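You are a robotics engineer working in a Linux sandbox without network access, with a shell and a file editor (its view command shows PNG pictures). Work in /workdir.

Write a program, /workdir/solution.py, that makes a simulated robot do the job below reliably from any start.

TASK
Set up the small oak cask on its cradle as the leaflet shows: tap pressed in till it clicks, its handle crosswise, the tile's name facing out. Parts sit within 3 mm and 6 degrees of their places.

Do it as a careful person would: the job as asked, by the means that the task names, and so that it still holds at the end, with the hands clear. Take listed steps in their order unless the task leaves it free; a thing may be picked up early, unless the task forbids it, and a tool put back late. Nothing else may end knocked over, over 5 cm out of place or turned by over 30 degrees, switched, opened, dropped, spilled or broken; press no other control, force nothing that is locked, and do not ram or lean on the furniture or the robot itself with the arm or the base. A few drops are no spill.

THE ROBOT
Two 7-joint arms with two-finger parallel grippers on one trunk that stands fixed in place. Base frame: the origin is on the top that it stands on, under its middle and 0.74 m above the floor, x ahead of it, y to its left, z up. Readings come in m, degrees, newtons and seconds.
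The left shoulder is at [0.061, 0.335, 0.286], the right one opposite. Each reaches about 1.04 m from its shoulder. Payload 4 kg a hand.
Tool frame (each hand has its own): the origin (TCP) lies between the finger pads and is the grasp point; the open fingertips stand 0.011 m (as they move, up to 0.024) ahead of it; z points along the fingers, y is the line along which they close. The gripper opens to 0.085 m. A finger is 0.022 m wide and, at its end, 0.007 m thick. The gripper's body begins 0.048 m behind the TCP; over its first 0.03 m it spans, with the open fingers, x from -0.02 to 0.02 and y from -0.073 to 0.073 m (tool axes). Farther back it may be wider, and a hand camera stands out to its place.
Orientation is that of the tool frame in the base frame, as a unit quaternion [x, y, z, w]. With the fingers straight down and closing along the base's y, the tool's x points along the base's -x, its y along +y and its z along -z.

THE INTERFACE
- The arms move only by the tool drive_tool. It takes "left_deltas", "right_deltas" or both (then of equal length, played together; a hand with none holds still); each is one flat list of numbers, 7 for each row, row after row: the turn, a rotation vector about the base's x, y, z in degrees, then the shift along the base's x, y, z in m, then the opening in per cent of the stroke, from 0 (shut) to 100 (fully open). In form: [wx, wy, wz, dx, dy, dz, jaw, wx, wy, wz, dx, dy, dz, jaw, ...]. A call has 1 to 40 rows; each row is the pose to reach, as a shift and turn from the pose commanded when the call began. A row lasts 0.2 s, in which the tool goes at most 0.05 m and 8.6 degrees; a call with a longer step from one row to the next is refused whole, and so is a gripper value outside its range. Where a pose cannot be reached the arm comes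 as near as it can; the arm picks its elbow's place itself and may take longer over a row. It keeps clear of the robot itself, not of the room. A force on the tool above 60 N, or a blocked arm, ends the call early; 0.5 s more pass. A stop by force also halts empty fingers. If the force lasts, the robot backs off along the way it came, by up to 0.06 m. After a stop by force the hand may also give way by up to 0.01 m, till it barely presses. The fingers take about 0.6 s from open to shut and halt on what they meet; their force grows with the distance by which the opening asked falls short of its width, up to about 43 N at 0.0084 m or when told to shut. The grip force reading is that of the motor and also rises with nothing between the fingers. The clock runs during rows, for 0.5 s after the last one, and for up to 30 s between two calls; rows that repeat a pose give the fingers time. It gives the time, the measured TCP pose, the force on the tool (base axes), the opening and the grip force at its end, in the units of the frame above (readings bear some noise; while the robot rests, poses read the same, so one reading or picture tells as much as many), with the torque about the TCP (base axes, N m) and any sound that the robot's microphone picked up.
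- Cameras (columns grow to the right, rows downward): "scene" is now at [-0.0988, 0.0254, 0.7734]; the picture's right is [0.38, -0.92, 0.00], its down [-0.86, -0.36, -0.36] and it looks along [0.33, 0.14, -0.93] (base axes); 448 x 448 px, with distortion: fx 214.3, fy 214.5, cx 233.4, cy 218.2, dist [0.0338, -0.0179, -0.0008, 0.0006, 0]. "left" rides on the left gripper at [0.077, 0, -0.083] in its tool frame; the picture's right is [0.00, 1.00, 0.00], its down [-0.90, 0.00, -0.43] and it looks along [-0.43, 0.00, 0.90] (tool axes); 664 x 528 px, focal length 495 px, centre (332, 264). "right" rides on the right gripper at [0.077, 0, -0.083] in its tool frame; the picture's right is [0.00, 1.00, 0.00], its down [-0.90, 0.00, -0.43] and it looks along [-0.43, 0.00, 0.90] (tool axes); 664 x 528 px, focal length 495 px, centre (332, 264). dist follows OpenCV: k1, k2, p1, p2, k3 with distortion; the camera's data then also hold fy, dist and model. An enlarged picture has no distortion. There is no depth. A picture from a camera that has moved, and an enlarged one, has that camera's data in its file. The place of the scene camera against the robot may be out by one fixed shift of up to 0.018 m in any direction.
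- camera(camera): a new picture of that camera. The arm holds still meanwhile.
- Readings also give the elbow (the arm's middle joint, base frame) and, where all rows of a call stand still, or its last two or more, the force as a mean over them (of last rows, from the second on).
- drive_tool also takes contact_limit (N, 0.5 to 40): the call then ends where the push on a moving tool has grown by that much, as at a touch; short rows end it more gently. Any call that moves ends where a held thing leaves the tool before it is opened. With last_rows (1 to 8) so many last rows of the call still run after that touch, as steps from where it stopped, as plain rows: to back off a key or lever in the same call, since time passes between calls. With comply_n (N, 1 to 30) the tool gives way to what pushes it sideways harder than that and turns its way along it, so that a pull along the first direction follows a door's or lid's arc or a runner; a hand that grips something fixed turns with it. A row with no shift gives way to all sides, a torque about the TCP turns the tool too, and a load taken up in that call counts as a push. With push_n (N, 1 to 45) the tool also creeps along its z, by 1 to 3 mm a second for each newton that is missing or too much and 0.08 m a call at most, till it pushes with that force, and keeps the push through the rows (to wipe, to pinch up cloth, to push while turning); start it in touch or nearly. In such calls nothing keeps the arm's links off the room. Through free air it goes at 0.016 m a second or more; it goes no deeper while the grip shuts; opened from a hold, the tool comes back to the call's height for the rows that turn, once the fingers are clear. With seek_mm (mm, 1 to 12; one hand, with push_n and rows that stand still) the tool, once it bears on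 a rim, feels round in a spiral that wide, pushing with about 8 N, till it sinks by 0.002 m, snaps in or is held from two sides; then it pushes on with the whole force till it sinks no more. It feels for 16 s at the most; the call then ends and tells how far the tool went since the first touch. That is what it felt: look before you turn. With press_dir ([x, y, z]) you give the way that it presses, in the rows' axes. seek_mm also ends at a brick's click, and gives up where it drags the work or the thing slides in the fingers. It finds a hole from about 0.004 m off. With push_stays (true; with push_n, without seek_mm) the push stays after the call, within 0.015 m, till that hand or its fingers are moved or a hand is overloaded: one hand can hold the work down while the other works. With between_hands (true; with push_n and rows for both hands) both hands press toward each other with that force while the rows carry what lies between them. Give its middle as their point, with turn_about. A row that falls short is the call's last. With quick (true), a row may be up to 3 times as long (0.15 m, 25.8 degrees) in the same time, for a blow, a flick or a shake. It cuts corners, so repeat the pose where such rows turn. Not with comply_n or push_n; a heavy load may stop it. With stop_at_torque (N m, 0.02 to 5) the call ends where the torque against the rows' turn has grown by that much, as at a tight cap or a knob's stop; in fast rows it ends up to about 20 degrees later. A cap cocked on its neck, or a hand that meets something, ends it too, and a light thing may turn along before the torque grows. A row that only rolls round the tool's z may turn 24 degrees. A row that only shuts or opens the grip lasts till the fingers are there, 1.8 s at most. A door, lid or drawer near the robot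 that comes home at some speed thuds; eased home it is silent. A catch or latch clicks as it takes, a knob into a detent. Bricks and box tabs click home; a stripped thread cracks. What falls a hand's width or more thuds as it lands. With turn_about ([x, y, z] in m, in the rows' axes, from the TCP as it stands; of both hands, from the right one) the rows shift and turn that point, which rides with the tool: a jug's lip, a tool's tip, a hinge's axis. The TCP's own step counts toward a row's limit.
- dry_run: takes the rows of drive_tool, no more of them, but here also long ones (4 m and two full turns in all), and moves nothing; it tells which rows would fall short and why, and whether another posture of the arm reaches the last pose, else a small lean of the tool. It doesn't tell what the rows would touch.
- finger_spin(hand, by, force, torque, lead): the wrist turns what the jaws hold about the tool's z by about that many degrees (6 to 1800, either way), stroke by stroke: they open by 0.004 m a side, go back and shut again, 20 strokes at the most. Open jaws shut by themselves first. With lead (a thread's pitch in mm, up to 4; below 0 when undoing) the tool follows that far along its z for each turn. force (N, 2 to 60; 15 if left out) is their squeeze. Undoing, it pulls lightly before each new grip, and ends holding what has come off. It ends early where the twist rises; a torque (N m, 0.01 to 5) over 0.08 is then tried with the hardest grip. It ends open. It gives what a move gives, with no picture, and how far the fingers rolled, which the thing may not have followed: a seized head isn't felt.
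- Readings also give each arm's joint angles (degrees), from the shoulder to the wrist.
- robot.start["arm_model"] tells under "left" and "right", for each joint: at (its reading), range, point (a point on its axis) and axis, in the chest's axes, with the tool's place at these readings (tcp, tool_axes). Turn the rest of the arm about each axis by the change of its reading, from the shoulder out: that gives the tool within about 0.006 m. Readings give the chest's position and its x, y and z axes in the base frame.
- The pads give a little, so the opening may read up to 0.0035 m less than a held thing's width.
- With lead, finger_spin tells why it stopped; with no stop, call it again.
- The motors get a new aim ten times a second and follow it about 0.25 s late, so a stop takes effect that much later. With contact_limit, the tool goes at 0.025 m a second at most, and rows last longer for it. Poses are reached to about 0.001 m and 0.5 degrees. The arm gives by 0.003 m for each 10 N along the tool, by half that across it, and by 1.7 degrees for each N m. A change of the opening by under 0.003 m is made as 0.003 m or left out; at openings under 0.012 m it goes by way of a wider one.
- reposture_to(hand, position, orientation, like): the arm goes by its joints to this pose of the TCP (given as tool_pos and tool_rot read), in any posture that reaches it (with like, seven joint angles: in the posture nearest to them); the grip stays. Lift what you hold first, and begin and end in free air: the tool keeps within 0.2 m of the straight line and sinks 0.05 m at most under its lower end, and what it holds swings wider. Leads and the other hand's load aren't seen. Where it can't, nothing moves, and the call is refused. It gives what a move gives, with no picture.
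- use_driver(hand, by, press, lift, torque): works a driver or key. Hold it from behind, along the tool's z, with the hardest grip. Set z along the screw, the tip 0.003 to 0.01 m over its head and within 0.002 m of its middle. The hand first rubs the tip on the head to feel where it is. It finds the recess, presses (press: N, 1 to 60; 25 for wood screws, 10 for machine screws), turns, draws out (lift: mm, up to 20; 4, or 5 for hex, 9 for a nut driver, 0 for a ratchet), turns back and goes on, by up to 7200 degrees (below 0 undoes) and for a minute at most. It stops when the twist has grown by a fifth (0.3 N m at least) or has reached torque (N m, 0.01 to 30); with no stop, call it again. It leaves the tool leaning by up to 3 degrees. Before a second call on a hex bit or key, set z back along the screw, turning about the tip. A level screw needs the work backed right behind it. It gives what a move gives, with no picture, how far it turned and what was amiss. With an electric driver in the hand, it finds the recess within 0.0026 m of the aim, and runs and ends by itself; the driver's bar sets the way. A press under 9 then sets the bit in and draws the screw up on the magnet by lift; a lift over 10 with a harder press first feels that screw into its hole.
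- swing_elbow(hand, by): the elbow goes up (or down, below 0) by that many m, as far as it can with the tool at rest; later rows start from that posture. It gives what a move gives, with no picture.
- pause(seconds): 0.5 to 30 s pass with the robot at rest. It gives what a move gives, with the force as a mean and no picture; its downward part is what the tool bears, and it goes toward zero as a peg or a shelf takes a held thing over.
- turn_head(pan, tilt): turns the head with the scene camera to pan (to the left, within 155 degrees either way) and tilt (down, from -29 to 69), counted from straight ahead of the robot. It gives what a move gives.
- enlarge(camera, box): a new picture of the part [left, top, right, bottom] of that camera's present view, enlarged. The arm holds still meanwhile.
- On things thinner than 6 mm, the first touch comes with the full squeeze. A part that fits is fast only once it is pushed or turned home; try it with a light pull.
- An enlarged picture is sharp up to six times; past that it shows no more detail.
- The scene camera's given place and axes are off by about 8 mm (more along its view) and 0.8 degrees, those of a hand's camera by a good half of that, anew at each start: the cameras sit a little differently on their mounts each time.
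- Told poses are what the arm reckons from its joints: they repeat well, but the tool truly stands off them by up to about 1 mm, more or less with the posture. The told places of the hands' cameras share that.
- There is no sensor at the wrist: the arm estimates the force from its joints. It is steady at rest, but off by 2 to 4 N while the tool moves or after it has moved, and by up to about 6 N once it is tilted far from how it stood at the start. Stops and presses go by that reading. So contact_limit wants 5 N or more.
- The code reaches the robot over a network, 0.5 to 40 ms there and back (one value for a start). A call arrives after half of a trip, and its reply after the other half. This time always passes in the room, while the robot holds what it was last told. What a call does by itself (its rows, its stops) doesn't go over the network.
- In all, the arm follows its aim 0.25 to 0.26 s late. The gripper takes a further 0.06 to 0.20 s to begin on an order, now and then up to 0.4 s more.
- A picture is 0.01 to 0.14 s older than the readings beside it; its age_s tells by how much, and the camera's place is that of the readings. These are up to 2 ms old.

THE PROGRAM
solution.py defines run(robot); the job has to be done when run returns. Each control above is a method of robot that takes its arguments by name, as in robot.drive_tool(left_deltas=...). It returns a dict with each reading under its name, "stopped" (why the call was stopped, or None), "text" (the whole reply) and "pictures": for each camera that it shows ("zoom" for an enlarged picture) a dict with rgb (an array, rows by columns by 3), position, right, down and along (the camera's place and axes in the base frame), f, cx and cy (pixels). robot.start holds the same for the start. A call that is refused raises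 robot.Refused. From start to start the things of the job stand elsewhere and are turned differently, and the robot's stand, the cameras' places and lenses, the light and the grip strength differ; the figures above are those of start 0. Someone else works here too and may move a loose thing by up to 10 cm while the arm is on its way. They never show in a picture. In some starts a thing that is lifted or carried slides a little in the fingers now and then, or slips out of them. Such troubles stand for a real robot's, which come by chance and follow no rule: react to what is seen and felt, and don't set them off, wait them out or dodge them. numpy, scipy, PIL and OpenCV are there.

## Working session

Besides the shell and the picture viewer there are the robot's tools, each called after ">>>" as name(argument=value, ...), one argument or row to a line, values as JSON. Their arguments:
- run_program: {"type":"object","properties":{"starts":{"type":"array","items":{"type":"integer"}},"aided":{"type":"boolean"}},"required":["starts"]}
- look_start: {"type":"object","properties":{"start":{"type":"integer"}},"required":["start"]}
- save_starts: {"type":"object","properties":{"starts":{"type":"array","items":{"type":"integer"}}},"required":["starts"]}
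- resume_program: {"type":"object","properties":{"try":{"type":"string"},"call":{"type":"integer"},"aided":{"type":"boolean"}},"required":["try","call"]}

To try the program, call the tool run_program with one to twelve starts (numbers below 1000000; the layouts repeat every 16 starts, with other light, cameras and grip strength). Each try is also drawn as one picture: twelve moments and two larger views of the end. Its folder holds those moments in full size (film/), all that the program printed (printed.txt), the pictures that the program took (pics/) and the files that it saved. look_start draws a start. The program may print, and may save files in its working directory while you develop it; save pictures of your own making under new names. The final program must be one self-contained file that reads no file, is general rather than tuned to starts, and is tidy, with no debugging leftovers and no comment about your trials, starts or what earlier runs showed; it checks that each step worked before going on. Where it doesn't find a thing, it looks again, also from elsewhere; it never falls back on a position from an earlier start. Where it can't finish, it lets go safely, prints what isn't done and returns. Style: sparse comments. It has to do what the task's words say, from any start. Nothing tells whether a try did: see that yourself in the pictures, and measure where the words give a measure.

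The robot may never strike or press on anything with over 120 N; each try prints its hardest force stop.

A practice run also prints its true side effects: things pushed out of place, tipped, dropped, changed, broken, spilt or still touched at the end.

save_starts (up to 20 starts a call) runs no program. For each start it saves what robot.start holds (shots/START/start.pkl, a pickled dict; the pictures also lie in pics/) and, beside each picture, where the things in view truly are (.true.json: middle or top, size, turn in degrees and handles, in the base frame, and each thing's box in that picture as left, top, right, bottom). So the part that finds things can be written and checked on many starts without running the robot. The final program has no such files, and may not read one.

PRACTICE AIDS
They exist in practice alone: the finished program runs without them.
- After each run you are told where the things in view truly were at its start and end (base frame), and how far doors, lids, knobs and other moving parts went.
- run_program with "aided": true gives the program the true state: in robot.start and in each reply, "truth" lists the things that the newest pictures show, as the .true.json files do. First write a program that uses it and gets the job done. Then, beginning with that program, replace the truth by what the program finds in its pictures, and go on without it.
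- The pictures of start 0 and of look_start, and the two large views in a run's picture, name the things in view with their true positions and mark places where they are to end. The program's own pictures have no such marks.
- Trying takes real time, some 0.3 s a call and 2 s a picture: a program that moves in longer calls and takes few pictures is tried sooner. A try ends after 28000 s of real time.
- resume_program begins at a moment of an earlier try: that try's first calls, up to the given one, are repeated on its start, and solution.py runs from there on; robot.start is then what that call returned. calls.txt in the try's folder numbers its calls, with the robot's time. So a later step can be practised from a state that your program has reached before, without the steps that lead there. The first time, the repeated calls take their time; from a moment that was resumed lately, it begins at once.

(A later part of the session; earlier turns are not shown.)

```bash
cd /workdir && cat src/60_job.py
```

```text
# ---------------------------------------------------------------- how each part is held and where it goes

def grip(side, lean, tip, width):
    """The tool's pose on a part, from where its fingertips are (mm)."""
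    return back(hover(side, lean, np.array(tip) * MM), fingertip(width * MM))


@dataclass
class Grip:
    """The tool's pose on a part; the jaws open by spare beyond its width, and let go of it short of its seat."""
    hold: np.ndarray
    width: float
    cost: float
    spare: float = 0.02
    short: float = 0.0

    @property
    def opening(self):
        return min(self.width + self.spare, 0.085)

    @property
    def release(self):
        return self.opening - self.spare / 3


def grips(sides, leans, tip, width):
    return [Grip(grip(side, lean, tip, width), width * MM, abs(lean - leans[0]) / 4)
            for side in sides for lean in leans]


@dataclass
class Fitting:
    """A part goes into seat on its support, from depth (m) along out, and is pressed at butt (mm) with force (N).

    It is set in once no more than the share leeway of that depth is left, and straight within limit (degrees).
    """
    part: Part
    hand: Hand
    grips: list
    support: Part
    seat: np.ndarray
    depth: float
    turns: tuple = (0,)
    butt: tuple = (0, 0, 0)
    force: float = 0
    out: tuple = (0, 0, 1)
    steady: bool = False
    clicks: bool = False
    leeway: float = 0.4
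    play: tuple = LOOSE
    limit: float = 4
    grip: Grip = None
    source: np.ndarray = None

    def goal(self, height=0.0):
        return self.support.place @ self.seat @ shift(height * np.array(self.out))

    @property
    def proud(self):
        return (inv(self.goal()) @ self.part.place)[:3, 3] @ self.out

    @property
    def fast(self):
        return self.clicks and not self.force

    @property
    def askew(self):
        """A part that has yet to click may droop, but must not be twisted, since it cannot be turned afterwards."""
        if self.clicks and not self.fast:
            return self.proud > 0.003 or abs(np.degrees(untwist(inv(self.seat) @ self.part.T)[3:] @ self.out)) > 3.5
        distance, degrees = apart(self.part.T, self.seat)
        return distance > 0.003 or degrees > self.limit

    def way_in(self, option, goal):
        """The tool's poses from above the seat till the part is pressed home."""
        end = above(goal, option.short) @ option.hold
        entry = goal @ shift((self.depth + 0.025) * np.array(self.out)) @ option.hold
        return [entry, end, back(end, 0.04), goal @ self.thumb(option.hold)]

    def thumb(self, hold):
        """The pose on the part of shut fingers that press on its butt; beside the other hand they lean as in hold."""
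        hold = hold if self.steady else hover(yaw_of(hold))
        corner = 0.007 * np.clip(-5 * hold[:3, 0] @ self.out, -1, 1) * hold[:3, 0]
        return back(pose(hold[:3, :3], np.array(self.butt) * MM - corner), fingertip(0))


ROUND = tuple(range(0, 360, 30))
LEANS = (0, -15, 15, -30, 30)
SADDLE = shift(0, 0, 0.1183)
LAID = (1, 3, 2, 2, 3, 2)
SADDLED = (0.4, 3, 0.3, 0.3, 2, 0.3)
PINCHED = (3, 3, 3, 3, 2, 3)
RIM = shift(0, -0.072, 0.05)
SAG = RIM @ turn(EX, -11.7) @ shift(0, 0.074, -0.049)
HALF_SAG = between(np.eye(4), SAG, 0.5)
HOLD_DOWN = 44
NUDGES = ((0, 0), (0, 0), (2, 0), (-2, 0), (0, 1.2), (0, -1.2), (4, 0), (-4, 0))


def rim_grip(slew):
    """The tool's pose on the cask with the top of the rim at -y between the pads, slew degrees off its axis."""
    a, side = np.radians(abs(slew)), np.sign(slew)
    tip = np.array([-side * slew ** 2 / 270, -71.9 - 6.3 * np.sin(a) + 4.7 * np.cos(a), 49.3]) * MM
    ahead = np.array([-side * np.sin(a), np.cos(a), 0])
    return back(frame(ahead, side * np.cross(ahead, EZ), tip), fingertip(0.01))


def slope(T):
    """By how many degrees the cask's end at -y is raised."""
    return angle(T[:3, 1], EZ) - 90


def unrolled(T, seat):
    """The cask's pose as it would be with its bung hole on top; if it stands on end, on top once it is laid in seat."""
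    return pose(None, T[:3, 3]) @ frame(T[:3, 1], EZ if slope(T) < 65 else seat[:3, 1]) @ inv(ALONG_Y)


def tipped(rest, degrees, drawn=0.0):
    """The cask's pose with its end at -y raised over the far saddle's edge, and drawn back over that by so many mm."""
    def heel(y):
        return shift(0, y * MM, -belly(y) * MM)

    return rest @ heel(50) @ turn(EX, -degrees) @ inv(heel(50 + drawn))


def way_up(rest):
    """The cask's poses off its chock, tipped so that it hangs under the pinch with little leverage on it."""
    way = [tipped(rest, degrees, degrees) for degrees in max(25 - slope(rest), 0) * np.array([0.28, 0.64, 1])]
    return [*way, above(way[-1], 0.028)]


def way_over(rest, seat):
    """The cask's poses on from there, till it hangs just over its seat."""
    degrees = max(36 - slope(rest), 0)
    top = tipped(rest, degrees, 0.83 * degrees)
    return [above(top, max(0.085, 0.19 - top[2, 3])), above(tipped(seat, 36), 0.075), above(tipped(seat, 25), 0.03)]


def lying_grips(height, foot, width, leans=(45, 35, 55, -60, 65, -72, -85)):
    """For a part that lies with its axis height (mm) up: the fingers slant in from its top and leave its foot free."""
    options = []
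    for lean in leans:
        sine, cosine = abs(np.sin(np.radians(lean))), np.cos(np.radians(lean))
        tip = (max(1.5 + 8 * cosine - height, -6), 0, foot + 11 * sine)
        options.append(Grip(grip(180 * (lean < 0), lean, tip, width), width * MM, 30 + 3 * len(options)))
    return options


def tile_grips():
    return [Grip(grip(side, lean, (way * lean / 3, 0, 18), 8.2), 0.0082, abs(lean) / 4)
            for side, way in ((0, -1), (180, 1)) for lean in LEANS]


def tap_grips():
    on_block = grips((180,), (20, 15, 25, 10, 30), (0, 0, -7), 23.8)
    on_block += grips((0,), (-30, -35, -40, -45), (3, 0, -6), 23.8)
    on_shank = [Grip(turn(EX, roll) @ grip(180, lean, (26 + 0.3 * lean, 0, abs(roll) / 3 - 9), 19),
                     0.0195, 10 + abs(roll) / 2, 0.01)
                for roll in (-15, -11, -7, 7, 11, 15) for lean in (10, 15, 20)]
    return on_block + on_shank


def handle_grips():
    on_faces = [Grip(grip(side, lean, (0, 0, 30), 10), 0.01, 15 + abs(lean) / 4, 0.0055, 0.01)
                for side in (90, 270) for lean in range(-25, 26, 5)]
    return grips((0, 180), (*LEANS, -10, 10), (0, 0, 23), 38) + on_faces + lying_grips(5.2, 21, 38, (45, 35, 55, -60, 65))


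# ---------------------------------------------------------------- the job

class Job(Bench):
    def __init__(self, robot):
        super().__init__(robot)
        self.held_down = False
        self.fittings = {job.part: job for job in (
            Fitting(self.tile, self.right, tile_grips(), self.cradle, flat(0.088, 0, 90, 0.014), 0.01),
            Fitting(self.cup, self.right, grips(ROUND, LEANS[:3], (0, 0, 10), 55.5),
                    self.cradle, shift(0, 0.1163, 0.012), 0.004, ROUND, leeway=0.85),
            Fitting(self.tap, self.left, tap_grips(), self.cask, flat(0, 0.1165, -90, -0.0265), 0.018,
                    butt=(-13, 0, -3), force=52, out=(-1, 0, 0), steady=True, clicks=True,
                    play=(1.5, 1.5, 2, 8, 3, 3), limit=6),
            Fitting(self.handle, self.left, handle_grips(), self.tap, shift(0, 0, -0.0063), 0.0177,
                    (0, 180), (0, 0, 44), 16, steady=True),
            Fitting(self.bung, self.left, grips(ROUND, LEANS, (0, 0, 20), 27.2) + lying_grips(13.6, 17, 27.2),
                    self.cask, shift(0, 0, 0.046), 0.016, ROUND, (0, 0, 34), 34, leeway=0.6),
            Fitting(self.peg, self.right, grips(ROUND, LEANS, (0, 0, 22), 12.7) + lying_grips(6.35, 19, 12.7),
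                    self.bung, shift(0, 0, 0.016), 0.018, ROUND, (0, 0, 40), 16))}

    def other(self, hand):
        return self.right if hand is self.left else self.left

    def park(self, hand):
        if hand is self.right:
            self.let_up()
        hand.stand_at(hand.home)

    def look_round(self):
        def over(x, y):
            return np.array([x, y, 0])

        self.survey(self.left, {self.tap_holder: (over(0.28, 0.52), 0.26)},
                    [(over(0.27, 0.49), 0.52, 0), (over(0.27, 0.47), 0.44, -70, 15), (over(0.27, 0.47), 0.36, 70, 20),
                     (over(0.33, 0.68), 0.5, 40), (over(0.35, 0.33), 0.5, -40)])
        self.park(self.left)
        self.survey(self.right, {self.cradle: (over(0.3, 0.17), 0.2), self.cask: (over(0.11, 0.16), 0.16),
                                 self.cup: (over(0.3, -0.08), 0.25), self.tile_holder: (over(0.16, -0.1), 0.22)},
                    [(over(0.24, 0.17), 0.52, 90), (over(0.25, -0.03), 0.54, 30), (over(0.25, 0.12), 0.42, -10, 20),
                     (over(0.25, -0.15), 0.5, 90), (over(0.36, 0.05), 0.55, 0)])
        self.fixtures = fixtures(self.cask.T)

    # ------------------------------------------------------------ small parts

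    def plan(self, job):
        """Picks the grip and the turn in the seat that leave most room for gripper, camera and arm; gives the path."""
        part, rooms, plans = job.part, {}, []

        def room(tool, opening):
            key = np.round(tool, 4).tobytes()
            if key not in rooms:
                rooms[key] = min(self.room_for(tool, opening, (part,)) / MM, 14)
                rooms[key] -= 10 * (not self.in_sight(tool, part))
            return rooms[key]

        for option in job.grips:
            for yaw in job.turns:
                goal = job.goal() @ turn(EZ, yaw)
                start, end = part.place @ option.hold, above(goal, option.short) @ option.hold
                least = min(room(start, option.opening), room(end, option.release))
                if least > 0:
                    path = [back(start, 0.05), start, above(start, 0.1), above(between(start, end, 0.5), 0.08),
                            *job.way_in(option, goal)]
                    worth = job.hand.arm.follow(path)[1] - option.cost - apart(start, end)[1] / 30
                    plans.append((least + 2 * min(least, 4) + worth, option, yaw, path))
        score, job.grip, yaw, path = max(plans, key=itemgetter(0), default=(-100, None, 0, None))
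        if score < -70:
            job.hand = job.hand if job.steady else self.other(job.hand)
            raise Trouble(f'no room to take the {part.name}')
        job.seat = job.seat @ turn(EZ, yaw)
        return path

    def grasp(self, job):
        part, hand = job.part, job.hand
        hand.travel(self.plan(job))
        self.see(hand, part)
        try:
            hand.move(back(part.place @ job.grip.hold, 0.035), opening=job.grip.opening)
            hand.move(part.place @ job.grip.hold, step=0.006)
            self.see(hand, part)
            hand.open(0)
            if abs(hand.width - job.grip.width) > 0.003:
                hand.open(job.grip.opening)
                raise Trouble(f'missed the {part.name}')
        except Trouble:
            for option in job.grips:
                option.cost += 8 * (apart(option.hold, job.grip.hold)[1] < 20)
            raise
        job.source, T = part.place, inv(hand.place) @ part.place
        centred = shift(0, -carry(T, job.grip.hold[:3, 3])[1], 0) @ T
        part.expect(hand, centred, HELD)

    def take(self, job):
        self.grasp(job)
        job.hand.move(above(job.hand.place, 0.025), step=0.006)

    def carry_to(self, hand, part, goal):
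        """Carries the held part to goal over the lowest way that is clear."""
        end = goal @ inv(part.T)
        load = carry(part.T, part.shape.edges(EX + EY + EZ)[0])
        for height in np.arange(max(hand.place[2, 3], end[2, 3]) + 0.01, 0.4, 0.02):
            way = [above(T, height - T[2, 3]) for T in (hand.place, end)]
            if all(min(self.room_for(T, hand.width, (part,)), self.clearance(carry(T, load), (part,))) > 0.018
                   for T in interpolate(way, 0.025, 10)):
                break
        hand.move(*way, end, step=0.025, swing=5)

    def try_in(self, job, nudge):
        """One gentle try at the seat, off the aim by nudge (mm along and across the camera's line of sight)."""
        part, hand = job.part, job.hand

        def tool_at(height, aside=(0, 0, 0)):
            return shift(aside) @ job.goal(height) @ inv(part.T)

        hand.move(tool_at(job.depth + 0.007), step=0.008)
        if self.study(hand.look(), job.support, part)[part] < GLIMPSED:
            raise Missing(part)
        out = job.goal()[:3, :3] @ job.out
        across = unit(np.cross(out, hand.place[:3, 0] + hand.place[:3, 2] / 2))
        aside = (nudge[0] * np.cross(across, out) + nudge[1] * across) * MM
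        hand.move(tool_at(job.depth + 0.002, aside), step=0.003)
        hand.zero()
        hand.reach(tool_at(max(job.depth - 0.007, -0.001), aside), step=0.002)
        if job.proud < job.depth - 0.002 and job.depth > 0.007 and hand.load @ out < 9:
            hand.reach(tool_at(job.grip.short - 0.001, aside / 2), step=0.003)
            for deeper in range(3, 12, 2):
                if job.clicks and hand.load @ out < 4:
                    hand.reach(tool_at(-deeper * MM, aside / 2), step=0.002)
        return job.proud < job.grip.short + job.leeway * (job.depth - job.grip.short)

    def set_in(self, job):
        """Feeds the held part into its seat; one that has slid far back between the fingers is let fall into it."""
        part, hand = job.part, job.hand
        self.carry_to(hand, part, job.goal(job.depth + 0.03))
        self.see(hand, part, on=job.support, least=GLIMPSED)
        if (slid := (job.grip.hold - inv(part.T))[2, 3] * job.out[2]) > 0.012:
            hand.move(job.goal(job.grip.short + slid) @ inv(part.T), step=0.003)
            return self.let_go(job, slid)
        try:
            if not any(self.try_in(job, nudge) for nudge in NUDGES):
                raise Trouble(f'the {part.name} did not go in')
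        except Trouble:
            if hand.width > job.grip.width / 2:
                hand.reach(job.goal(job.depth + 0.03) @ inv(part.T), step=0.008)
            raise
        self.let_go(job)

    def let_go(self, job, slid=0.0):
        part, hand = job.part, job.hand
        part.sit(job.support, job.seat, job.play)
        part.T = above(part.T, -job.grip.short - slid)
        hand.open(job.grip.release)
        hand.move(back(hand.place, 0.04), step=0.012)
        self.see(hand, part)

    def straighten(self, job):
        """Turns a part that sits askew to its seat, without drawing it out."""
        self.grasp(job)
        job.hand.reach(job.goal(job.grip.short - 0.001) @ inv(job.part.T), step=0.002, swing=1)
        self.let_go(job)
        job.limit = min(job.limit + 1, 6)

    def press_home(self, job):
        """Presses the part in with shut fingers; one that clicks, till it does."""
        hand, heard = job.hand, len(self.readings['sounds'])
        out = job.goal()[:3, :3] @ job.out
        thumb = job.goal(max(job.proud, 0)) @ job.thumb(job.grip.hold)
        lifted = shift(0.007 * out) @ thumb
        hand.move(back(lifted, 0.03), step=0.012, opening=0)
        hand.move(lifted, step=0.008)
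        hand.zero()
        hand.reach(thumb, step=0.003)

        def press(force):
            backing = {self.right: HOLD_DOWN * EZ - job.clicks * np.clip(force - 12, 0, 26) * out}
            return bear({hand: force * out, **(backing if job.steady else {})})

        def clicked():
            return any('snap' in sound or 'click' in sound for sound in self.readings['sounds'][heard:])

        for force in np.arange(10, job.force + 1, 6):
            if not press(force) or clicked() or apart(hand.place, thumb)[0] > 0.016:
                break
        for _ in range(4):
            press(0)
            if hand.load @ out < 5:
                break
        hand.reach(lifted, back(lifted, 0.03), step=0.008)
        hand.open(job.grip.opening)
        if job.clicks and clicked():
            job.part.expect(job.support, job.seat, np.where(np.r_[0, 0, 0, job.out], job.play, SEATED))
            job.force = 0
        self.see(hand, job.part)
        if job.clicks and not job.fast:
            raise Trouble(f'the {job.part.name} did not click')

    def back_up(self, job):
        if job.steady and job.force:
            self.hold_down()

    def fit_part(self, part):
        job = self.fittings[part]
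        in_hand, seated = part.held, part.parent is job.support
        if not (job.steady and job.force):
            self.park(self.other(job.hand))
        if not seated:
            if not in_hand:
                self.take(job)
            self.back_up(job)
            if in_hand:
                job.hand.travel([above(T, 0.03) for T in job.way_in(job.grip, job.goal())])
            self.set_in(job)
        if job.askew and not job.fast and (seated or job.clicks):
            self.back_up(job)
            self.straighten(job)
        if job.force:
            self.back_up(job)
            self.press_home(job)
        self.confirm(job)

    def confirm(self, job):
        if job.askew:
            if apart(job.part.T, job.seat)[0] > max(job.depth / 2, 0.003):
                job.part.come_loose()
            raise Trouble(f'the {job.part.name} does not sit right')
        job.part.sit(job.support, job.seat, SEATED)
        job.force = 0

    def read_tile(self):
        """Finds out which face of the tile bears the name."""
        tile = self.tile
        for _ in range(2):
            facing = yaw_of(tile.place) - 90
            sides = facing + np.array([0, 25, -25, 50, -50])
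            for viewpoint in self.viewpoints(self.right, carry(tile.place, 0.024 * EZ), 0.24, sides, (40, 30))[:1]:
                self.right.travel([viewpoint])
                view = self.right.look()
                if self.study(view, tile)[tile] < SEEN:
                    raise Missing(tile)
                if printed(view, tile):
                    return
            tile.expect(tile.parent, tile.T @ turn(EZ, 180), SEATED)
        raise Trouble('saw no name on the tile')
```

```bash
cd /workdir && cat src/40_arm.py src/45_hand.py src/50_bench.py
```

```text
# ---------------------------------------------------------------- arms

def hover(side, lean=0.0, at=(0, 0, 0)):
    """A downward tool pose with the camera toward azimuth side; lean tips the wrist toward the camera's side."""
    return shift(at) @ turn(EZ, side) @ turn(EY, lean) @ turn(EX, 180)


def gaze(target, distance, side, slant=0.0):
    """The tool pose whose camera looks at target from azimuth side, slant degrees off the vertical."""
    T = hover(side, slant - 25.5)
    camera = T @ CAMERA
    return shift(target - distance * camera[:3, 2] - camera[:3, 3]) @ T


def back(T, distance):
    return T @ shift(0, 0, -distance)


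def above(T, height):
    return shift(0, 0, height) @ T


def euler(order, angles):
    return Rotation.from_euler(order, angles).as_matrix()


class Arm:
    """An arm's joint angles in closed form, good to a few degrees."""
    SWIVELS = np.radians(np.arange(-90, 91, 10))

    def __init__(self, start, name):
        model = start['arm_model'][name]
        points = np.array(model['point']) @ start['chest axes'] + start['chest position']
        self.shoulder = np.r_[points[0, :2], points[1, 2]]
        self.upper, self.fore = np.linalg.norm(points[[3, 5]] - points[[1, 3]], axis=1)
        self.reach = np.linalg.norm(np.subtract(model['tcp'], model['point'][5]))
        self.low, self.high = np.array(model['range']).T
        self.inward = 0.18 if name == 'left' else 0.4
        up = np.sign(model['axis'][0][2])
        self.signs = np.array([up, 1, -up, 1, -up, 1, -up])

    def postures(self, T):
        """Joint angles for each swivel of the elbow and either wrist flip, and the degrees left to the nearest limit.

        An elbow that swings in toward the other arm counts as at a limit.
        """
        wrist = back(T, self.reach)[:3, 3] - self.shoulder
        span = np.clip(np.linalg.norm(wrist), 0.12, self.upper + self.fore - 1e-4)
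        line = unit(wrist)
        along = (span ** 2 + self.upper ** 2 - self.fore ** 2) / (2 * span)
        up = unit(EZ - line * line[2])
        round_ = np.outer(np.cos(self.SWIVELS), up) + np.outer(np.sin(self.SWIVELS), np.cross(line, up))
        elbow = along * line + np.sqrt(self.upper ** 2 - along ** 2) * round_
        q = np.zeros((len(elbow), 7))
        q[:, 0], q[:, 1] = np.arctan2(elbow[:, 1], elbow[:, 0]), np.arccos(elbow[:, 2] / self.upper)
        behind = elbow[:, :2] @ wrist[:2] < 0
        q[behind, 0] += np.pi
        q[behind, 1] *= -1
        fore = np.einsum('nji,nj->ni', euler('ZY', q[:, :2]), unit(span * line - elbow))
        q[:, 2], q[:, 3] = np.arctan2(fore[:, 1], fore[:, 0]), np.arccos(fore[:, 2])
        rest = (euler('ZY', q[:, :2]) @ euler('ZY', q[:, 2:4])).transpose(0, 2, 1) @ T[:3, :3] @ np.diag([-1, -1, 1])
        q[:, 4], q[:, 5] = np.arctan2(rest[:, 1, 2], rest[:, 0, 2]), np.arccos(np.clip(rest[:, 2, 2], -1, 1))
        q[:, 6] = np.arctan2(rest[:, 2, 1], -rest[:, 2, 0])
        flipped = q * [1, 1, 1, 1, 1, -1, 1] + np.pi * np.array([0, 0, 0, 0, 1, 0, 1])
        q = (np.degrees(np.vstack([q, flipped])) * self.signs + 180) % 360 - 180
        margin = np.minimum(q - self.low, self.high - q)
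        margin[:, 3] = np.minimum(2 * margin[:, 3], q[:, 3] - 15)
        aside = self.inward + np.sign(self.shoulder[1]) * elbow[:, 1]
        return q, np.minimum(margin.min(1), np.tile(3 + 500 * aside, 2))

    def follow(self, path):
        """The best posture to begin a chain of poses with, and its worth: below -50 where it cannot be followed."""
        q, margin = map(np.array, zip(*(self.postures(T) for T in path)))
        torn = (np.abs(np.diff(q, axis=0)) > 170).any((0, 2))
        least = margin.min(0) - 3
        worth = np.minimum(least, 15) - 100 * (torn | (least < 0))
        worth -= np.tile(np.abs(np.degrees(self.SWIVELS)), 2) / 4 + 0.02 * np.abs(q[0, :, 4])
        return q[0, worth.argmax()], worth.max()


def hull(width):
    """Points on a gripper's outside (tool frame), and how many times each one's distance from a thing counts."""
    def block(x, y, z):
        axes = [np.linspace(a, b, int(abs(b - a) / 11) + 2) for a, b in (x, y, z)]
        P = grid(*axes)
        return P[sum(np.isin(P[:, i], axes[i][[0, -1]]) for i in range(3)) > 0]

    def barrel(radius, z):
        a, h = grid(np.arange(24) * np.pi / 12, np.arange(*z, 15)).T
        return np.c_[radius * np.cos(a), radius * np.sin(a), h]

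    half, tip = width / MM / 2, fingertip(width) / MM
    pads = np.vstack([block((-9, 9), (s * half, s * (half + 6.6)), (tip - 37, tip - 1.5)) for s in (1, -1)])
    contour = np.array([(half + 12, tip - 24), (half + 31, tip - 47), (61 + 0.28 * half, -60), (61 + 0.16 * half, -85)])
    y, z = (np.interp(np.linspace(0, 3, 13), range(4), values) for values in contour.T)
    links = [np.c_[x * np.where(z < tip - 40, 14, 8), s * y, z] for x in (-1, 0, 1) for s in (1, -1)]
    body = np.vstack([*links, block((-20, 20), (-13 - half, 13 + half), (-78, tip - 52)),
                      block((-60, -30), (-20, 20), (-110, -70)), block((55, 95), (-22, 22), (-102, -60)),
                      block((30, 76), (-45, 45), (-170, -130)), barrel(40, (-150, -70)), barrel(48, (-370, -150))])
    return np.vstack([pads, body]) * MM, np.r_[np.full(len(pads), 3), np.ones(len(body))]


class Hand:
    """One arm with its gripper and camera."""
    CRUISE = 0.29

    def __init__(self, robot, name, readings, home):
        self.robot, self.name, self.readings, self.home = robot, name, readings, home
        self.arm = Arm(robot.start, name)
        self.mount = Body(None, np.eye(4), (4, 4, 4, 0.5, 0.5, 0.5))
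        self.bias, self.tare, self.jaw = np.eye(4), np.zeros(3), 100
        readings[f'{name}_aim'] = self.read('tool_pos')

    def call(self, control, **arguments):
        reply = getattr(self.robot, control)(**arguments)
        self.readings.update(reply)
        self.readings['sounds'] += [line for line in reply['text'].splitlines() if line.startswith('heard')]
        for name in ('left', 'right'):
            rows = arguments.get(f'{name}_deltas')
            if reply['stopped'] or name == arguments.get('hand') or rows and 'out of reach' in reply['text']:
                self.readings[f'{name}_aim'] = np.array(self.readings[f'{name}_tool_pos'])
            elif rows:
                self.readings[f'{name}_aim'] = self.readings[f'{name}_aim'] + rows[-4:-1]
        return reply

    def read(self, key):
        return np.array(self.readings[f'{self.name}_{key}'], float)

    @property
    def told(self):
        return pose(Rotation.from_quat(self.read('tool_rot')).as_matrix(), self.read('tool_pos'))

    @property
    def place(self):
        """The tool's told pose, corrected by the last picture."""
        return self.told @ self.bias

    @property
    def width(self):
        return float(self.read('grip_width'))

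    @property
    def load(self):
        return self.read('ft_force') - self.tare

    def zero(self):
        self.tare = self.read('ft_force')

    def deltas(self, rows, begin):
        turns = [Rotation.from_matrix(T[:3, :3] @ begin[:3, :3].T).as_rotvec(degrees=True) for T in rows]
        return [float(v) for w, T in zip(turns, rows) for v in (*w, *(T[:3, 3] - begin[:3, 3]), self.jaw)]

    def drive(self, rows, begin, **how):
        return self.call('drive_tool', **{f'{self.name}_deltas': self.deltas(rows, begin)}, **how)

    def reach(self, *way, step=0.035, swing=7.0, opening=None, **how):
        """Drives the tool straight from pose to pose; tells whether it got there."""
        if opening is not None:
            self.jaw = float(np.clip(opening / 0.085 * 100, 0, 100))
        lag = self.read('aim') - self.read('tool_pos')
        begin = shift(lag if np.linalg.norm(lag) > 0.002 else lag / 2) @ self.place
        rows = interpolate([begin, *way], step, swing)
        rows.append(rows[-1])
        for i in range(0, len(rows), 40):
            if self.drive(rows[i:i + 40], begin, **how)['stopped']:
                return False
            begin = rows[i:i + 40][-1]
        distance, degrees = apart(self.place, begin)
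        return distance < 0.008 and degrees < 4

    def move(self, *way, **how):
        if not self.reach(*way, **how):
            raise Trouble(f'the {self.name} hand was stopped on its way')

    def open(self, opening):
        self.jaw = float(np.clip(opening / 0.085 * 100, 0, 100))
        self.drive([np.eye(4)] * 3, np.eye(4))

    def overhead(self, T):
        """T raised to cruising height, and moved in or out where the arm would be stretched or cramped there."""
        top = above(T, max(0, self.CRUISE - T[2, 3]))
        wrist = back(top, self.arm.reach)[:3, 3] - self.arm.shoulder
        span = np.linalg.norm(wrist)
        return shift(1.2 * (np.clip(span, 0.25, 0.66) - span) * unit(wrist * [1, 1, 0])) @ top

    def reposture(self, *path):
        """Goes by the joints to the first pose of path; tells whether its posture can follow the rest."""
        posture, _ = self.arm.follow(path)
        try:
            reply = self.call('reposture_to', hand=self.name, position=path[0][:3, 3].tolist(), like=posture.tolist(),
                              orientation=Rotation.from_matrix(path[0][:3, :3]).as_quat().tolist())
        except self.robot.Refused:
            return False
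        if reply['stopped']:
            raise Trouble(f'the {self.name} hand was stopped on its way')
        return np.abs(self.read('joint angles') - posture)[3:].max() < 50

    def travel(self, path):
        """Goes over everything to the first pose of path, by a detour where there is no straight way."""
        over = self.overhead(path[0])
        if (climb := self.CRUISE - self.place[2, 3]) > 0.02:
            self.reach(above(self.place, 0.3 * climb), self.overhead(self.place))
        self.bias = np.eye(4)
        for detour in ([], [self.home], [above(over, 0.08), *path], [above(self.home, 0.08)]):
            if detour:
                self.reposture(*detour)
            if self.reposture(over, *path):
                break
        else:
            self.move(over)
        if apart(self.place, path[0])[0] > 0.003:
            self.move(path[0])

    def stand_at(self, T):
        distance, degrees = apart(self.place, T)
        if distance > 0.02 or degrees > 10:
            self.travel([T])

    def look(self):
        return View(self.call('camera', camera=self.name)['pictures'][self.name], self)


def bear(loads):
    """Shifts the hands' aims together, each toward bearing its load (N, base axes); tells whether that went well."""
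    rows = {}
    for hand, load in loads.items():
        offset = np.clip((hand.load - load) * 0.5, -9, 9) * MM
        rows[f'{hand.name}_deltas'] = hand.deltas([shift(t * offset) for t in (0.3, 0.7, 1, 1)], np.eye(4))
    return not next(iter(loads)).call('drive_tool', **rows)['stopped']


# ---------------------------------------------------------------- what is on the bench

STANDING = (3, 3, 0.05, 0.05, 0.05, 2)
CHOCKED = (3, 3, 1, 0.05, 0.05, 2)
PERCHED = (1.5, 1.5, 3, 8, 8, 2)
SEATED = (0.7, 0.7, 0.4, 1.5, 1.5, 1.5)
BLUE, BROWN, ORANGE = (-2, -0.35), (0.12, 1.2), (0.55, 2)
UPRIGHT = np.eye(4)
UNSEEN = shift(0, 0, -1)
SEEN, GLIMPSED = 0.42, 0.3


class Part(Body):
    """A thing of the job: it rests on the bench, sits in a seat of its parent, is held, or lies as it may fall."""

    def __init__(self, name, shape, warmth=BROWN, rests=(), parent=None, seat=UNSEEN, falls=()):
        super().__init__(shape, seat, SEATED if parent else STANDING, parent)
        self.name, self.warmth, self.rests, self.falls = name, warmth, rests, falls

    @property
    def held(self):
        return isinstance(self.parent, Hand)

    @property
    def gone(self):
        return self.place[2, 3] < UNSEEN[2, 3] / 2

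    def sit(self, parent, seat, sigma):
        now = inv(parent.place) @ self.place
        self.expect(parent, seat, sigma)
        self.T = now

    def come_loose(self):
        self.expect(None, self.place, LOOSE)

    def stand(self, T):
        """Takes T, put square on the bench, as its pose."""
        rest = min(self.rests, key=lambda rest: apart(pose(rest[:3, :3]), pose(T[:3, :3]))[1])
        self.expect(None, flat(T[0, 3], T[1, 3], yaw_of(T @ inv(rest))) @ rest, STANDING)


def fixtures(cask=UNSEEN):
    """The camera pole's foot, the arms' columns, and the chock on which the cask is found."""
    s = Shape(20)
    s.box((-56, 56), (-70, 70), (0, 35), at=cask @ shift(0, 0, -0.0743))
    s.lathe([(47, 0), (47, 30), (38, 31), (38, 80)])
    s.box((-100, 78), (-30, 30), (78, 96))
    s.lathe([(30, 96), (22, 400)], at=shift(-0.02, 0, 0))
    for y in (0.33, -0.33):
        s.lathe([(48, 0), (48, 200), (62, 230), (62, 340)], at=shift(0.06, y, 0))
    return Body(s.finish(), np.eye(4))


class Bench:
    """The hands, the parts, and what the cameras have shown of them."""

    def __init__(self, robot):
        self.readings = dict(robot.start, sounds=[])
        self.left = Hand(robot, 'left', self.readings, hover(30, 0, (0.36, 0.64, 0.3)))
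        self.right = Hand(robot, 'right', self.readings, hover(30, 0, (0.4, -0.25, 0.3)))
        self.fixtures = fixtures()
        self.cradle = Part('cradle', cradle_shape(), BROWN, turned(UPRIGHT, 5, 90))
        self.cask = Part('cask', cask_shape(), BROWN, turned(shift(0, 0, 0.0743), 8, 176))
        self.cup = Part('cup', cup_shape(), ORANGE, [UPRIGHT])
        self.tile_holder = Part('tile holder', holder_shape(150), BLUE, turned(UPRIGHT, 6, 180, 90))
        self.tap_holder = Part('tap holder', holder_shape(210), BLUE, turned(UPRIGHT, 5, 180, 90))
        self.tile = Part('tile', tile_shape(), parent=self.tile_holder, seat=shift(-0.03, 0, 0.014))
        self.peg = Part('vent peg', peg_shape(), parent=self.tile_holder, seat=shift(0.045, 0, 0.013),
                        falls=[*toppled(6.35), UPRIGHT])
        self.tap = Part('tap', tap_shape(), parent=self.tap_holder, seat=flat(-0.0345, 0, 180, 0.0365) @ turn(EY, 2))
        self.handle = Part('handle', handle_shape(), parent=self.tap_holder, seat=shift(0.02, 0, 0.01),
                           falls=toppled(5.2) + turned(UPRIGHT, 12, 180))
        self.bung = Part('bung', bung_shape(), parent=self.tap_holder, seat=shift(0.075, 0, 0.014),
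                         falls=[*toppled(9.8, 9), UPRIGHT])
        self.parts = [self.cradle, self.cask, self.cup, self.tile_holder, self.tap_holder,
                      self.tile, self.tap, self.handle, self.bung, self.peg]

    def clearance(self, points, without=(), weights=1):
        """The least distance of these points from the bench and what is on it, up to 0.03 m."""
        room = np.minimum(points[:, 2], 0.03)
        for body in (self.fixtures, *self.parts):
            local = carry(inv(body.place), points)
            near = ((local > body.shape.low - 0.03) & (local < body.shape.high + 0.03)).all(1)
            if body not in without and near.any():
                room[near] = np.minimum(room[near], -body.shape.depth(local[near]) * MM)
        return (room * weights).min()

    def room_for(self, tool, width, without=()):
        points, weights = hull(width)
        return self.clearance(carry(tool, points), without, weights)

    def room_along(self, way, width, without=()):
        return min(self.room_for(T, width, without) for T in interpolate(way, 0.012, 6))

    def in_sight(self, tool, part):
        """Whether a hand's camera has a free view of the part between its fingers."""
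        def hides(body, behind, ahead):
            M = inv(body.place)
            return body.shape.hides((M @ back(tool, behind) @ CAMERA)[:3, 3], carry(M @ tool, [ahead * EZ]))[0]

        others = (body for body in self.parts if body is not part)
        return not (hides(self.fixtures, 0, 0.06) or any(hides(body, 0.03, 0.01) for body in others))

    def study(self, view, *wanted):
        """Fits these parts, and what they sit on, to a picture; gives each one's agreement with it."""
        parts = list(dict.fromkeys(link for part in wanted for link in part.chain))
        shown = []
        for part in parts:
            before = part.T
            if part is part.chain[0]:
                part.prior = before
            follow = follow_slide if part.parent is view.hand else follow_sag if part.held else lock_on
            if follow(view, part, self.parts) > 0.4:
                shown.append(part)
            else:
                part.T = before
        fit([(view, part) for part in shown], [*parts, view.slack], self.parts, (3, 2, 2))
        view.hand.bias = inv(view.hand.told) @ view.tool
        return {part: agreement(view, part, self.parts) for part in parts}

    def see(self, hand, *wanted, on=None, least=SEEN):
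        """Takes a picture in which these parts have to show about where they are expected, and what they go on."""
        scores = self.study(hand.look(), *filter(None, (on, *wanted)))
        if on and max(scores[link] for link in on.chain) < SEEN:
            raise Missing(on)
        for part in wanted:
            if scores[part] < least:
                raise Missing(part)

    def discover(self, view, part, centre, radius):
        score, T = search(view, part, part.rests, centre, radius)
        if score > 0.68:
            part.stand(T)
        return score > 0.68

    def survey(self, hand, wanted, viewpoints):
        """Finds each wanted part about the middle of its area, and with the same pictures the camera's mount."""
        views, missing = [], dict(wanted)
        for viewpoint in viewpoints:
            hand.travel([gaze(*viewpoint)])
            views.append(hand.look())
            if len(views) == 1:
                seat_camera(views[0])
            missing = {part: area for part, area in missing.items() if not self.discover(views[-1], part, *area)}
            if not missing and len(views) > 2:
                break
        else:
            raise Trouble(f'found no {" or ".join(part.name for part in missing)}')
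        pairs = [(view, part) for view in views for part in wanted]
        fit(pairs, [*wanted, *(view.slack for view in views)], self.parts, (8, 5))
        pairs = [pair for pair in pairs if agreement(*pair, self.parts) > 0.5]
        pairs += [(view, view.fingers) for view in views]
        fit(pairs, [hand.mount, *wanted, *(view.slack for view in views)], self.parts, (4, 3, 2, 2))
        for part in wanted:
            self.face_round(part, views)

    def face_round(self, holder, views):
        """Turns a holder end for end where the parts in it then agree better with the pictures."""
        def score(T):
            holder.stand(T)
            return sum(agreement(view, part, self.parts) for view in views for part in contents)

        contents = [part for part in self.parts if part.parent is holder]
        holder.stand(max((holder.T, holder.T @ turn(EZ, 180)), key=score))

    def viewpoints(self, hand, target, distance, sides, slants):
        """Those poses looking at target that the arm can take in free air."""
        poses = [gaze(target, distance, side, slant) for slant in slants for side in sides]
        return [T for T in poses if hand.arm.follow([T])[1] > -5 and self.room_for(T, 0.085) > 0.025]
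```

```bash
cd /workdir && cat src/65_cask.py src/70_run.py
```

```text
    # ------------------------------------------------------------ the cask

    def plan_cask(self, hand, rest, seat, way):
        """Picks the fingers' slew on the rim, to the front if there is room; gives their pose there and their path."""
        def room(*way):
            return min(self.room_along(way, 0.024) / MM, 8)

        def options(slew):
            hold = rim_grip(slew)
            start, *carried, end = (T @ hold for T in (rest, *way))
            approaches = (rest @ shift(x, -0.024, 0) @ hold for x in (0, 0.008, -0.008))
            least, near = max(((room(T, start), T) for T in approaches), key=itemgetter(0))
            least = min(least, self.room_for(end, 0.01, (self.cask,)) / MM)
            for swing, out in ((0, 0), (8, 0.01), (0, -0.01), (20, 0.03)) if least > 0 else ():
                via = pose((turn(EZ, swing) @ near)[:3, :3], near[:3, 3] + [out, 0, 0.075])
                path = [above(seat @ hold, 0.125), via, near, start, *carried, end]
                worth = hand.arm.follow(path)[1]
                if worth > -50 and (clear := min(least, room(*path[:3]))) > 0:
                    yield 2 * clear + min(worth, 5) - abs(abs(slew) - 30) / 4, hold, path

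        for side in np.sign(seat[0, 0]) * np.array([1, -1]):
            if plans := [plan for slew in range(10, 56, 5) for plan in options(side * slew)]:
                return max(plans, key=itemgetter(0))[1:]
        return None

    def watch_cradle(self, hand):
        side = 1 if hand is self.left else -1
        hand.stand_at(gaze(carry(self.cradle.T, (0, 0.04 * side, 0.11)), 0.34, 65 * side, 45))

    def take_cask(self, hand, rest, hold, path):
        """Pinches the top of a rim, since the belly is too wide for the jaws."""
        cask = self.cask
        cask.expect(None, rest, CHOCKED)
        hand.open(0.024)
        hand.travel(path)
        if hand is self.right:
            self.watch_cradle(self.left)
        hand.move(path[1])
        self.see(hand, cask)
        hand.move(cask.place @ inv(rest) @ path[2], step=0.02)
        self.see(hand, cask)
        try:
            hand.move(cask.place @ hold, step=0.004, contact_limit=10)
            self.see(hand, cask)
            hand.open(0)
            if abs(hand.width - 0.01) > 0.003:
                raise Trouble('missed the cask')
        except Trouble:
            self.leave_rim(hand)
            raise

    def leave_rim(self, hand):
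        hand.open(0.024)
        hand.reach(shift(-0.03 * self.cask.place[:3, 1]) @ hand.place, step=0.006)

    def carry_cask(self, hand, seat):
        """Hangs the cask over and lowers it on its heel; the wedge-shaped rim hinges in the pinch, by up to SAG."""
        cask, watcher = self.cask, self.other(hand)
        rest, pinch, width = cask.place, inv(hand.place) @ cask.place, hand.width
        cask.expect(hand, pinch @ SAG, PINCHED)

        def follow(relation, *way, **how):
            hand.move(*(T @ inv(relation) for T in way), **how)

        try:
            follow(pinch @ HALF_SAG, *way_up(rest), step=0.007, swing=2.5)
            if hand.width < min(width, 0.01) - 0.001:
                follow(pinch @ HALF_SAG, *way_up(rest)[-2::-1], rest, step=0.007, swing=2.5)
                cask.expect(None, rest, LOOSE)
                raise Trouble('the cask slid in the pinch')
            follow(pinch @ HALF_SAG, *way_over(rest, seat), step=0.025, swing=4)
            self.watch_cradle(watcher)
            self.study(watcher.look(), self.cradle, cask)
            sunk = -np.degrees(untwist(inv(pinch @ HALF_SAG) @ cask.T)[3])
            cask.expect(hand, cask.T @ RIM @ turn(EX, sunk) @ inv(RIM), PINCHED)
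            follow(cask.T, *(tipped(seat, degrees) for degrees in (25, 16, 7)), step=0.006, swing=2)
            self.study(watcher.look(), self.cradle, cask)
            follow(cask.T, above(seat, 0.001), step=0.003, swing=1.5)
            hand.reach(above(hand.place, -0.003), step=0.002)
        except Trouble as trouble:
            if cask.held and hand.width > 0.005:
                hand.reach(above(hand.place, -0.15), step=0.005, contact_limit=5)
            trouble.lost = cask
            raise
        finally:
            cask.come_loose()
            self.leave_rim(hand)

    def move_cask(self):
        """Carries the cask by its blind end with the right hand, or else by its tap end with the left."""
        cask = self.cask
        for hand, end in zip((self.right, self.left), ENDS):
            seat = self.cradle.T @ SADDLE @ end
            rest = unrolled(cask.place @ end, seat)
            way = [T @ inv(HALF_SAG) for T in (*way_up(rest), *way_over(rest, seat), seat)]
            if plan := self.plan_cask(hand, rest, seat, way):
                break
        else:
            raise Trouble('no room to take the cask')
        try:
            self.take_cask(hand, rest, *plan)
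            self.carry_cask(hand, seat)
        finally:
            cask.expect(None, cask.place @ end, LOOSE)
        if hand is self.left:
            self.park(self.right)

    def roll_cask(self, degrees):
        """Turns the cask in its saddles by the rim, with a part of its weight taken off them."""
        hand, cask, seat = self.right, self.cask, self.cradle.T @ SADDLE
        rest, rolls = unrolled(cask.place, seat), [turn(EY, t * degrees) for t in (0, 0.5, 1)]
        if not (plan := self.plan_cask(hand, rest, seat, [rest @ roll for roll in rolls])):
            raise Trouble('no room to turn the cask')
        self.take_cask(hand, rest, *plan)
        hold = inv(cask.place) @ hand.place
        hand.reach(*(above(cask.place @ roll @ hold, 0.001) for roll in rolls), step=0.004, swing=2)
        self.leave_rim(hand)

    def tell_ends(self):
        """Looks into an end of the fallen cask, to tell the tap end from the blind one."""
        hand, cask = self.right, self.cask
        for T in sorted((cask.place @ end for end in ENDS), key=slope, reverse=True):
            sides = yaw_of(T @ turn(EZ, -90)) + np.array([0, 25, -25, 45, -45])
            slants = np.clip(np.array([55, 40, 25]) - slope(T), 0, 55)
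            for viewpoint in self.viewpoints(hand, carry(T, -0.05 * EY), 0.34, sides, slants)[:1]:
                hand.travel([viewpoint])
                view = hand.look()
                self.study(view, cask)
                find_roll(view, cask)
                return self.park(hand)

    @property
    def saddled(self):
        T = inv(self.cradle.T @ SADDLE) @ self.cask.place
        x, y, z = T[:3, 3] / MM
        return abs(x) < 2 and abs(y) < 6.5 and -5 < z < 2.5 and angle(T[:3, 1], EY) < 3.5

    def seat_cask(self):
        """Lays the cask in its saddles, and rolls it there if the bung hole is not on top."""
        cask = self.cask
        if not self.saddled:
            self.move_cask()
        for _ in range(9):
            self.watch_cradle(self.left)
            view = self.left.look()
            cask.sit(self.cradle, SADDLE, LAID)
            self.study(view, cask)
            find_roll(view, cask)
            if self.study(view, cask)[cask] < SEEN:
                raise Missing(cask)
            if not self.saddled:
                break
            roll = np.degrees(untwist(cask.T)[4])
            if abs(roll) < 1.5:
                return cask.sit(self.cradle, SADDLE, SADDLED)
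            self.roll_cask(np.clip(-roll, -25, 25))
        raise Trouble('the cask does not sit right')

    def hold_down(self):
        """Bears on the cask with open fingers, so that it neither slides nor tips under the other hand."""
        hand, astride = self.right, grip(-90, 10, (0, -22, 52.6), 64)
        if not self.held_down:
            hand.open(0.064)
            hand.travel([back(self.cask.place @ astride, 0.06), self.cask.place @ astride])
            self.see(hand, self.cask)
            hand.move(above(self.cask.place @ astride, 0.008), step=0.012)
            hand.zero()
            self.held_down = True
            hand.reach(above(self.cask.place @ astride, -0.003), step=0.003)
        for _ in range(8):
            if np.linalg.norm(hand.load - HOLD_DOWN * EZ) < 5:
                return
            bear({hand: HOLD_DOWN * EZ})
        if hand.load[2] < HOLD_DOWN - 10:
            raise Trouble('could not hold the cask down')

    def let_up(self):
        if self.held_down:
            self.held_down = False
            self.right.reach(above(self.right.place, 0.005), step=0.0012, opening=0.074)

    def inspect(self, *parts):
        """Looks at the cradle from the front, where shifts along the cask show best."""
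        self.park(self.right)
        self.left.open(0.085)
        self.left.travel([gaze(carry(self.cradle.T, (0, 0.03, 0.1)), 0.33, 10, 42)])
        self.see(self.left, self.cradle, *parts)

    def centre_cask(self, tolerance=0.0016):
        """Pushes the cask along its saddles, by the top of a rim, till it lies in their middle."""
        hand, end, give = self.left, 0, 0.0028
        for pushes in range(5):
            self.inspect(self.cask)
            offset = self.cask.T[1, 3]
            if abs(offset) < min(tolerance + 0.0003 * pushes, 0.0026):
                return
            give += np.clip(offset * end, -0.002, 0.002)
            end = np.sign(offset)
            touch = self.cradle.T @ SADDLE @ grip(90 * end, 0, (0, 91 * end, 41), 0)
            clear = shift(self.cradle.T[:3, 1] * (offset + 0.005 * end)) @ touch
            hand.open(0)
            hand.travel([above(clear, 0.04), touch])
            self.see(hand, self.cask)
            touch = self.cask.place @ grip(90 * end, 0, (0, 91 * end, 41), 0)
            hand.move(shift(self.cradle.T[:3, 1] * 0.005 * end) @ touch, step=0.01)
            hand.reach(shift(-self.cradle.T[:3, 1] * (offset + give * end)) @ touch, step=0.001)
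            hand.move(clear, step=0.003)
        raise Trouble('the cask is off the middle of the cradle')

    # ------------------------------------------------------------ troubles

    def likely_places(self, part, last):
        """Where a lost part may be, each as parent, pose and play: where it was, where it came from, in its seat."""
        def near(T):
            return np.linalg.norm((T[:3, 3] - last)[:2]) < 0.05

        job = self.fittings.get(part)
        places = [(part.parent, part.T, LOOSE if part.parent or part is self.cask else STANDING)]
        if job and job.source is not None and near(job.source):
            places.append((None, job.source, PERCHED))
        if job and near(job.goal()):
            places.append((job.support, job.seat, LOOSE))
        if part is self.cask:
            places.append((self.cradle, SADDLE, LOOSE))
        return places

    def spot(self, view, part, places, last):
        """Whether the view shows the part in one of these places, or lying about."""
        def test(parent, T, play):
            part.expect(parent, T, play)
            return 0 if part.gone else self.study(view, part)[part], parent, part.T, play

        results = [test(*place) for place in places]
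        if part.falls:
            others = [body for body in (self.fixtures, *self.parts) if body is not part]
            score, T = search(view, part, part.falls, last, 0.25, others, STANDING)
            results += [(score, None, T, STANDING)] if score > 0.75 else []
        elif max(map(itemgetter(0), results)) < 0.8:
            if part is self.cask:
                score, T = search(view, part, tumbled(), last, 0.2)
                results += [test(None, T, LOOSE)] if score else []
            elif part.rests and self.discover(view, part, last, 0.16):
                results.append(test(None, part.T, STANDING))
        score, *place = max(results, key=itemgetter(0))
        found = score > (SEEN if place[0] and not part.rests else 0.65)
        part.expect(*(place if found else places[0]))
        return found

    def look_closer(self, view, part):
        """Another view of a small part, which little tells from the grain of the wood at a distance."""
        hand, middle = view.hand, carry(part.place, 0.02 * EZ)
        sight = view.camera[:3, 3] - middle
        sides = np.degrees(np.arctan2(sight[1], sight[0])) + np.array([0, 40, -40, 90, -90])
        for distance in (0.19, 0.24, 0.3):
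            for viewpoint in self.viewpoints(hand, middle, distance, sides, (max(angle(sight, EZ), 25), 15))[:1]:
                hand.travel([viewpoint])
                return hand.look()
        return view

    def find_again(self, part):
        """Looks from several sides for a part, and for what it sits on."""
        last = part.place[:3, 3] * [1, 1, 0]
        places = {link: self.likely_places(link, last) for link in part.chain}
        hand = self.left if last[1] > 0.3 else self.right
        if not any(thing.parent is hand for thing in self.parts):
            hand.open(0.085)
        for viewpoint in self.viewpoints(hand, last, 0.42, (0, 70, -70), (0, 20) if part.rests else (20, 35, 0)):
            hand.travel([viewpoint])
            view = hand.look()
            if all(self.spot(view, link, places[link], last) for link in places):
                if not part.falls or self.spot(self.look_closer(view, part), part, places[part], last):
                    return self.park(hand)
        raise Trouble(f'lost the {part.name}')

    def recover(self, trouble):
        """Takes the hands out of the way, and looks for whatever has been moved or dropped."""
        lost = {trouble.lost}
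        for part, job in self.fittings.items():
            if part.held and job.hand.width < job.grip.width / 2:
                part.expect(None, UNSEEN @ part.place, LOOSE)
                lost.add(part)
        if apart(self.cask.T, SADDLE)[0] > 0.006 and self.cask.parent is self.cradle:
            lost.add(self.cask)
        self.park(self.left)
        self.park(self.right)
        for part in filter(lost.__contains__, self.parts):
            self.find_again(part)
        if self.cask in lost and not self.cask.parent:
            self.tell_ends()

    def insist(self, step, *arguments):
        for _ in range(4):
            try:
                return step(*arguments)
            except Trouble as trouble:
                print(f'Trying again: {trouble}.')
                self.recover(trouble)
        return step(*arguments)

    def put_back(self, job):
        part, hand = job.part, job.hand
        hand.travel([above(job.source, 0.04) @ inv(part.T)])
        self.study(hand.look(), part)
        hand.reach(job.source @ inv(part.T), step=0.004, contact_limit=8)
        hand.open(job.grip.release)
        hand.reach(back(hand.place, 0.04), step=0.012)

    def withdraw(self):
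        """Puts whatever is held back where it came from, and takes the hands away."""
        for job in self.fittings.values():
            if job.part.held and job.hand.width > job.grip.width / 2:
                with suppress(Trouble):
                    self.park(self.other(job.hand))
                    self.put_back(job)
        for hand in (self.left, self.right):
            with suppress(Trouble):
                self.park(hand)

    def check_all(self):
        for part, job in self.fittings.items():
            if part.parent is not job.support or job.askew:
                self.fit_part(part)
        self.centre_cask(0.0022)
        self.see(self.left, *self.fittings, least=0.55)
        for job in self.fittings.values():
            self.confirm(job)


def run(robot):
    job = Job(robot)
    steps = [('finding the parts', job.look_round),
             ('finding the name on the tile', job.read_tile),
             ('the tile', job.fit_part, job.tile),
             ('the cup', job.fit_part, job.cup),
             ('the cask', job.seat_cask),
             ('the tap', job.fit_part, job.tap),
             ('the handle', job.fit_part, job.handle),
             ('centring the cask', job.centre_cask),
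             ('the bung', job.fit_part, job.bung),
             ('the vent peg', job.fit_part, job.peg),
             ('the last check', job.check_all)]
    try:
        while steps:
            job.insist(*steps[0][1:])
            del steps[0]
        print('The cask is set up.')
    except (Trouble, robot.Refused) as trouble:
        print(f'Gave up, since {trouble}. Not done: {", ".join(name for name, *_ in steps)}.')
    job.withdraw()
```

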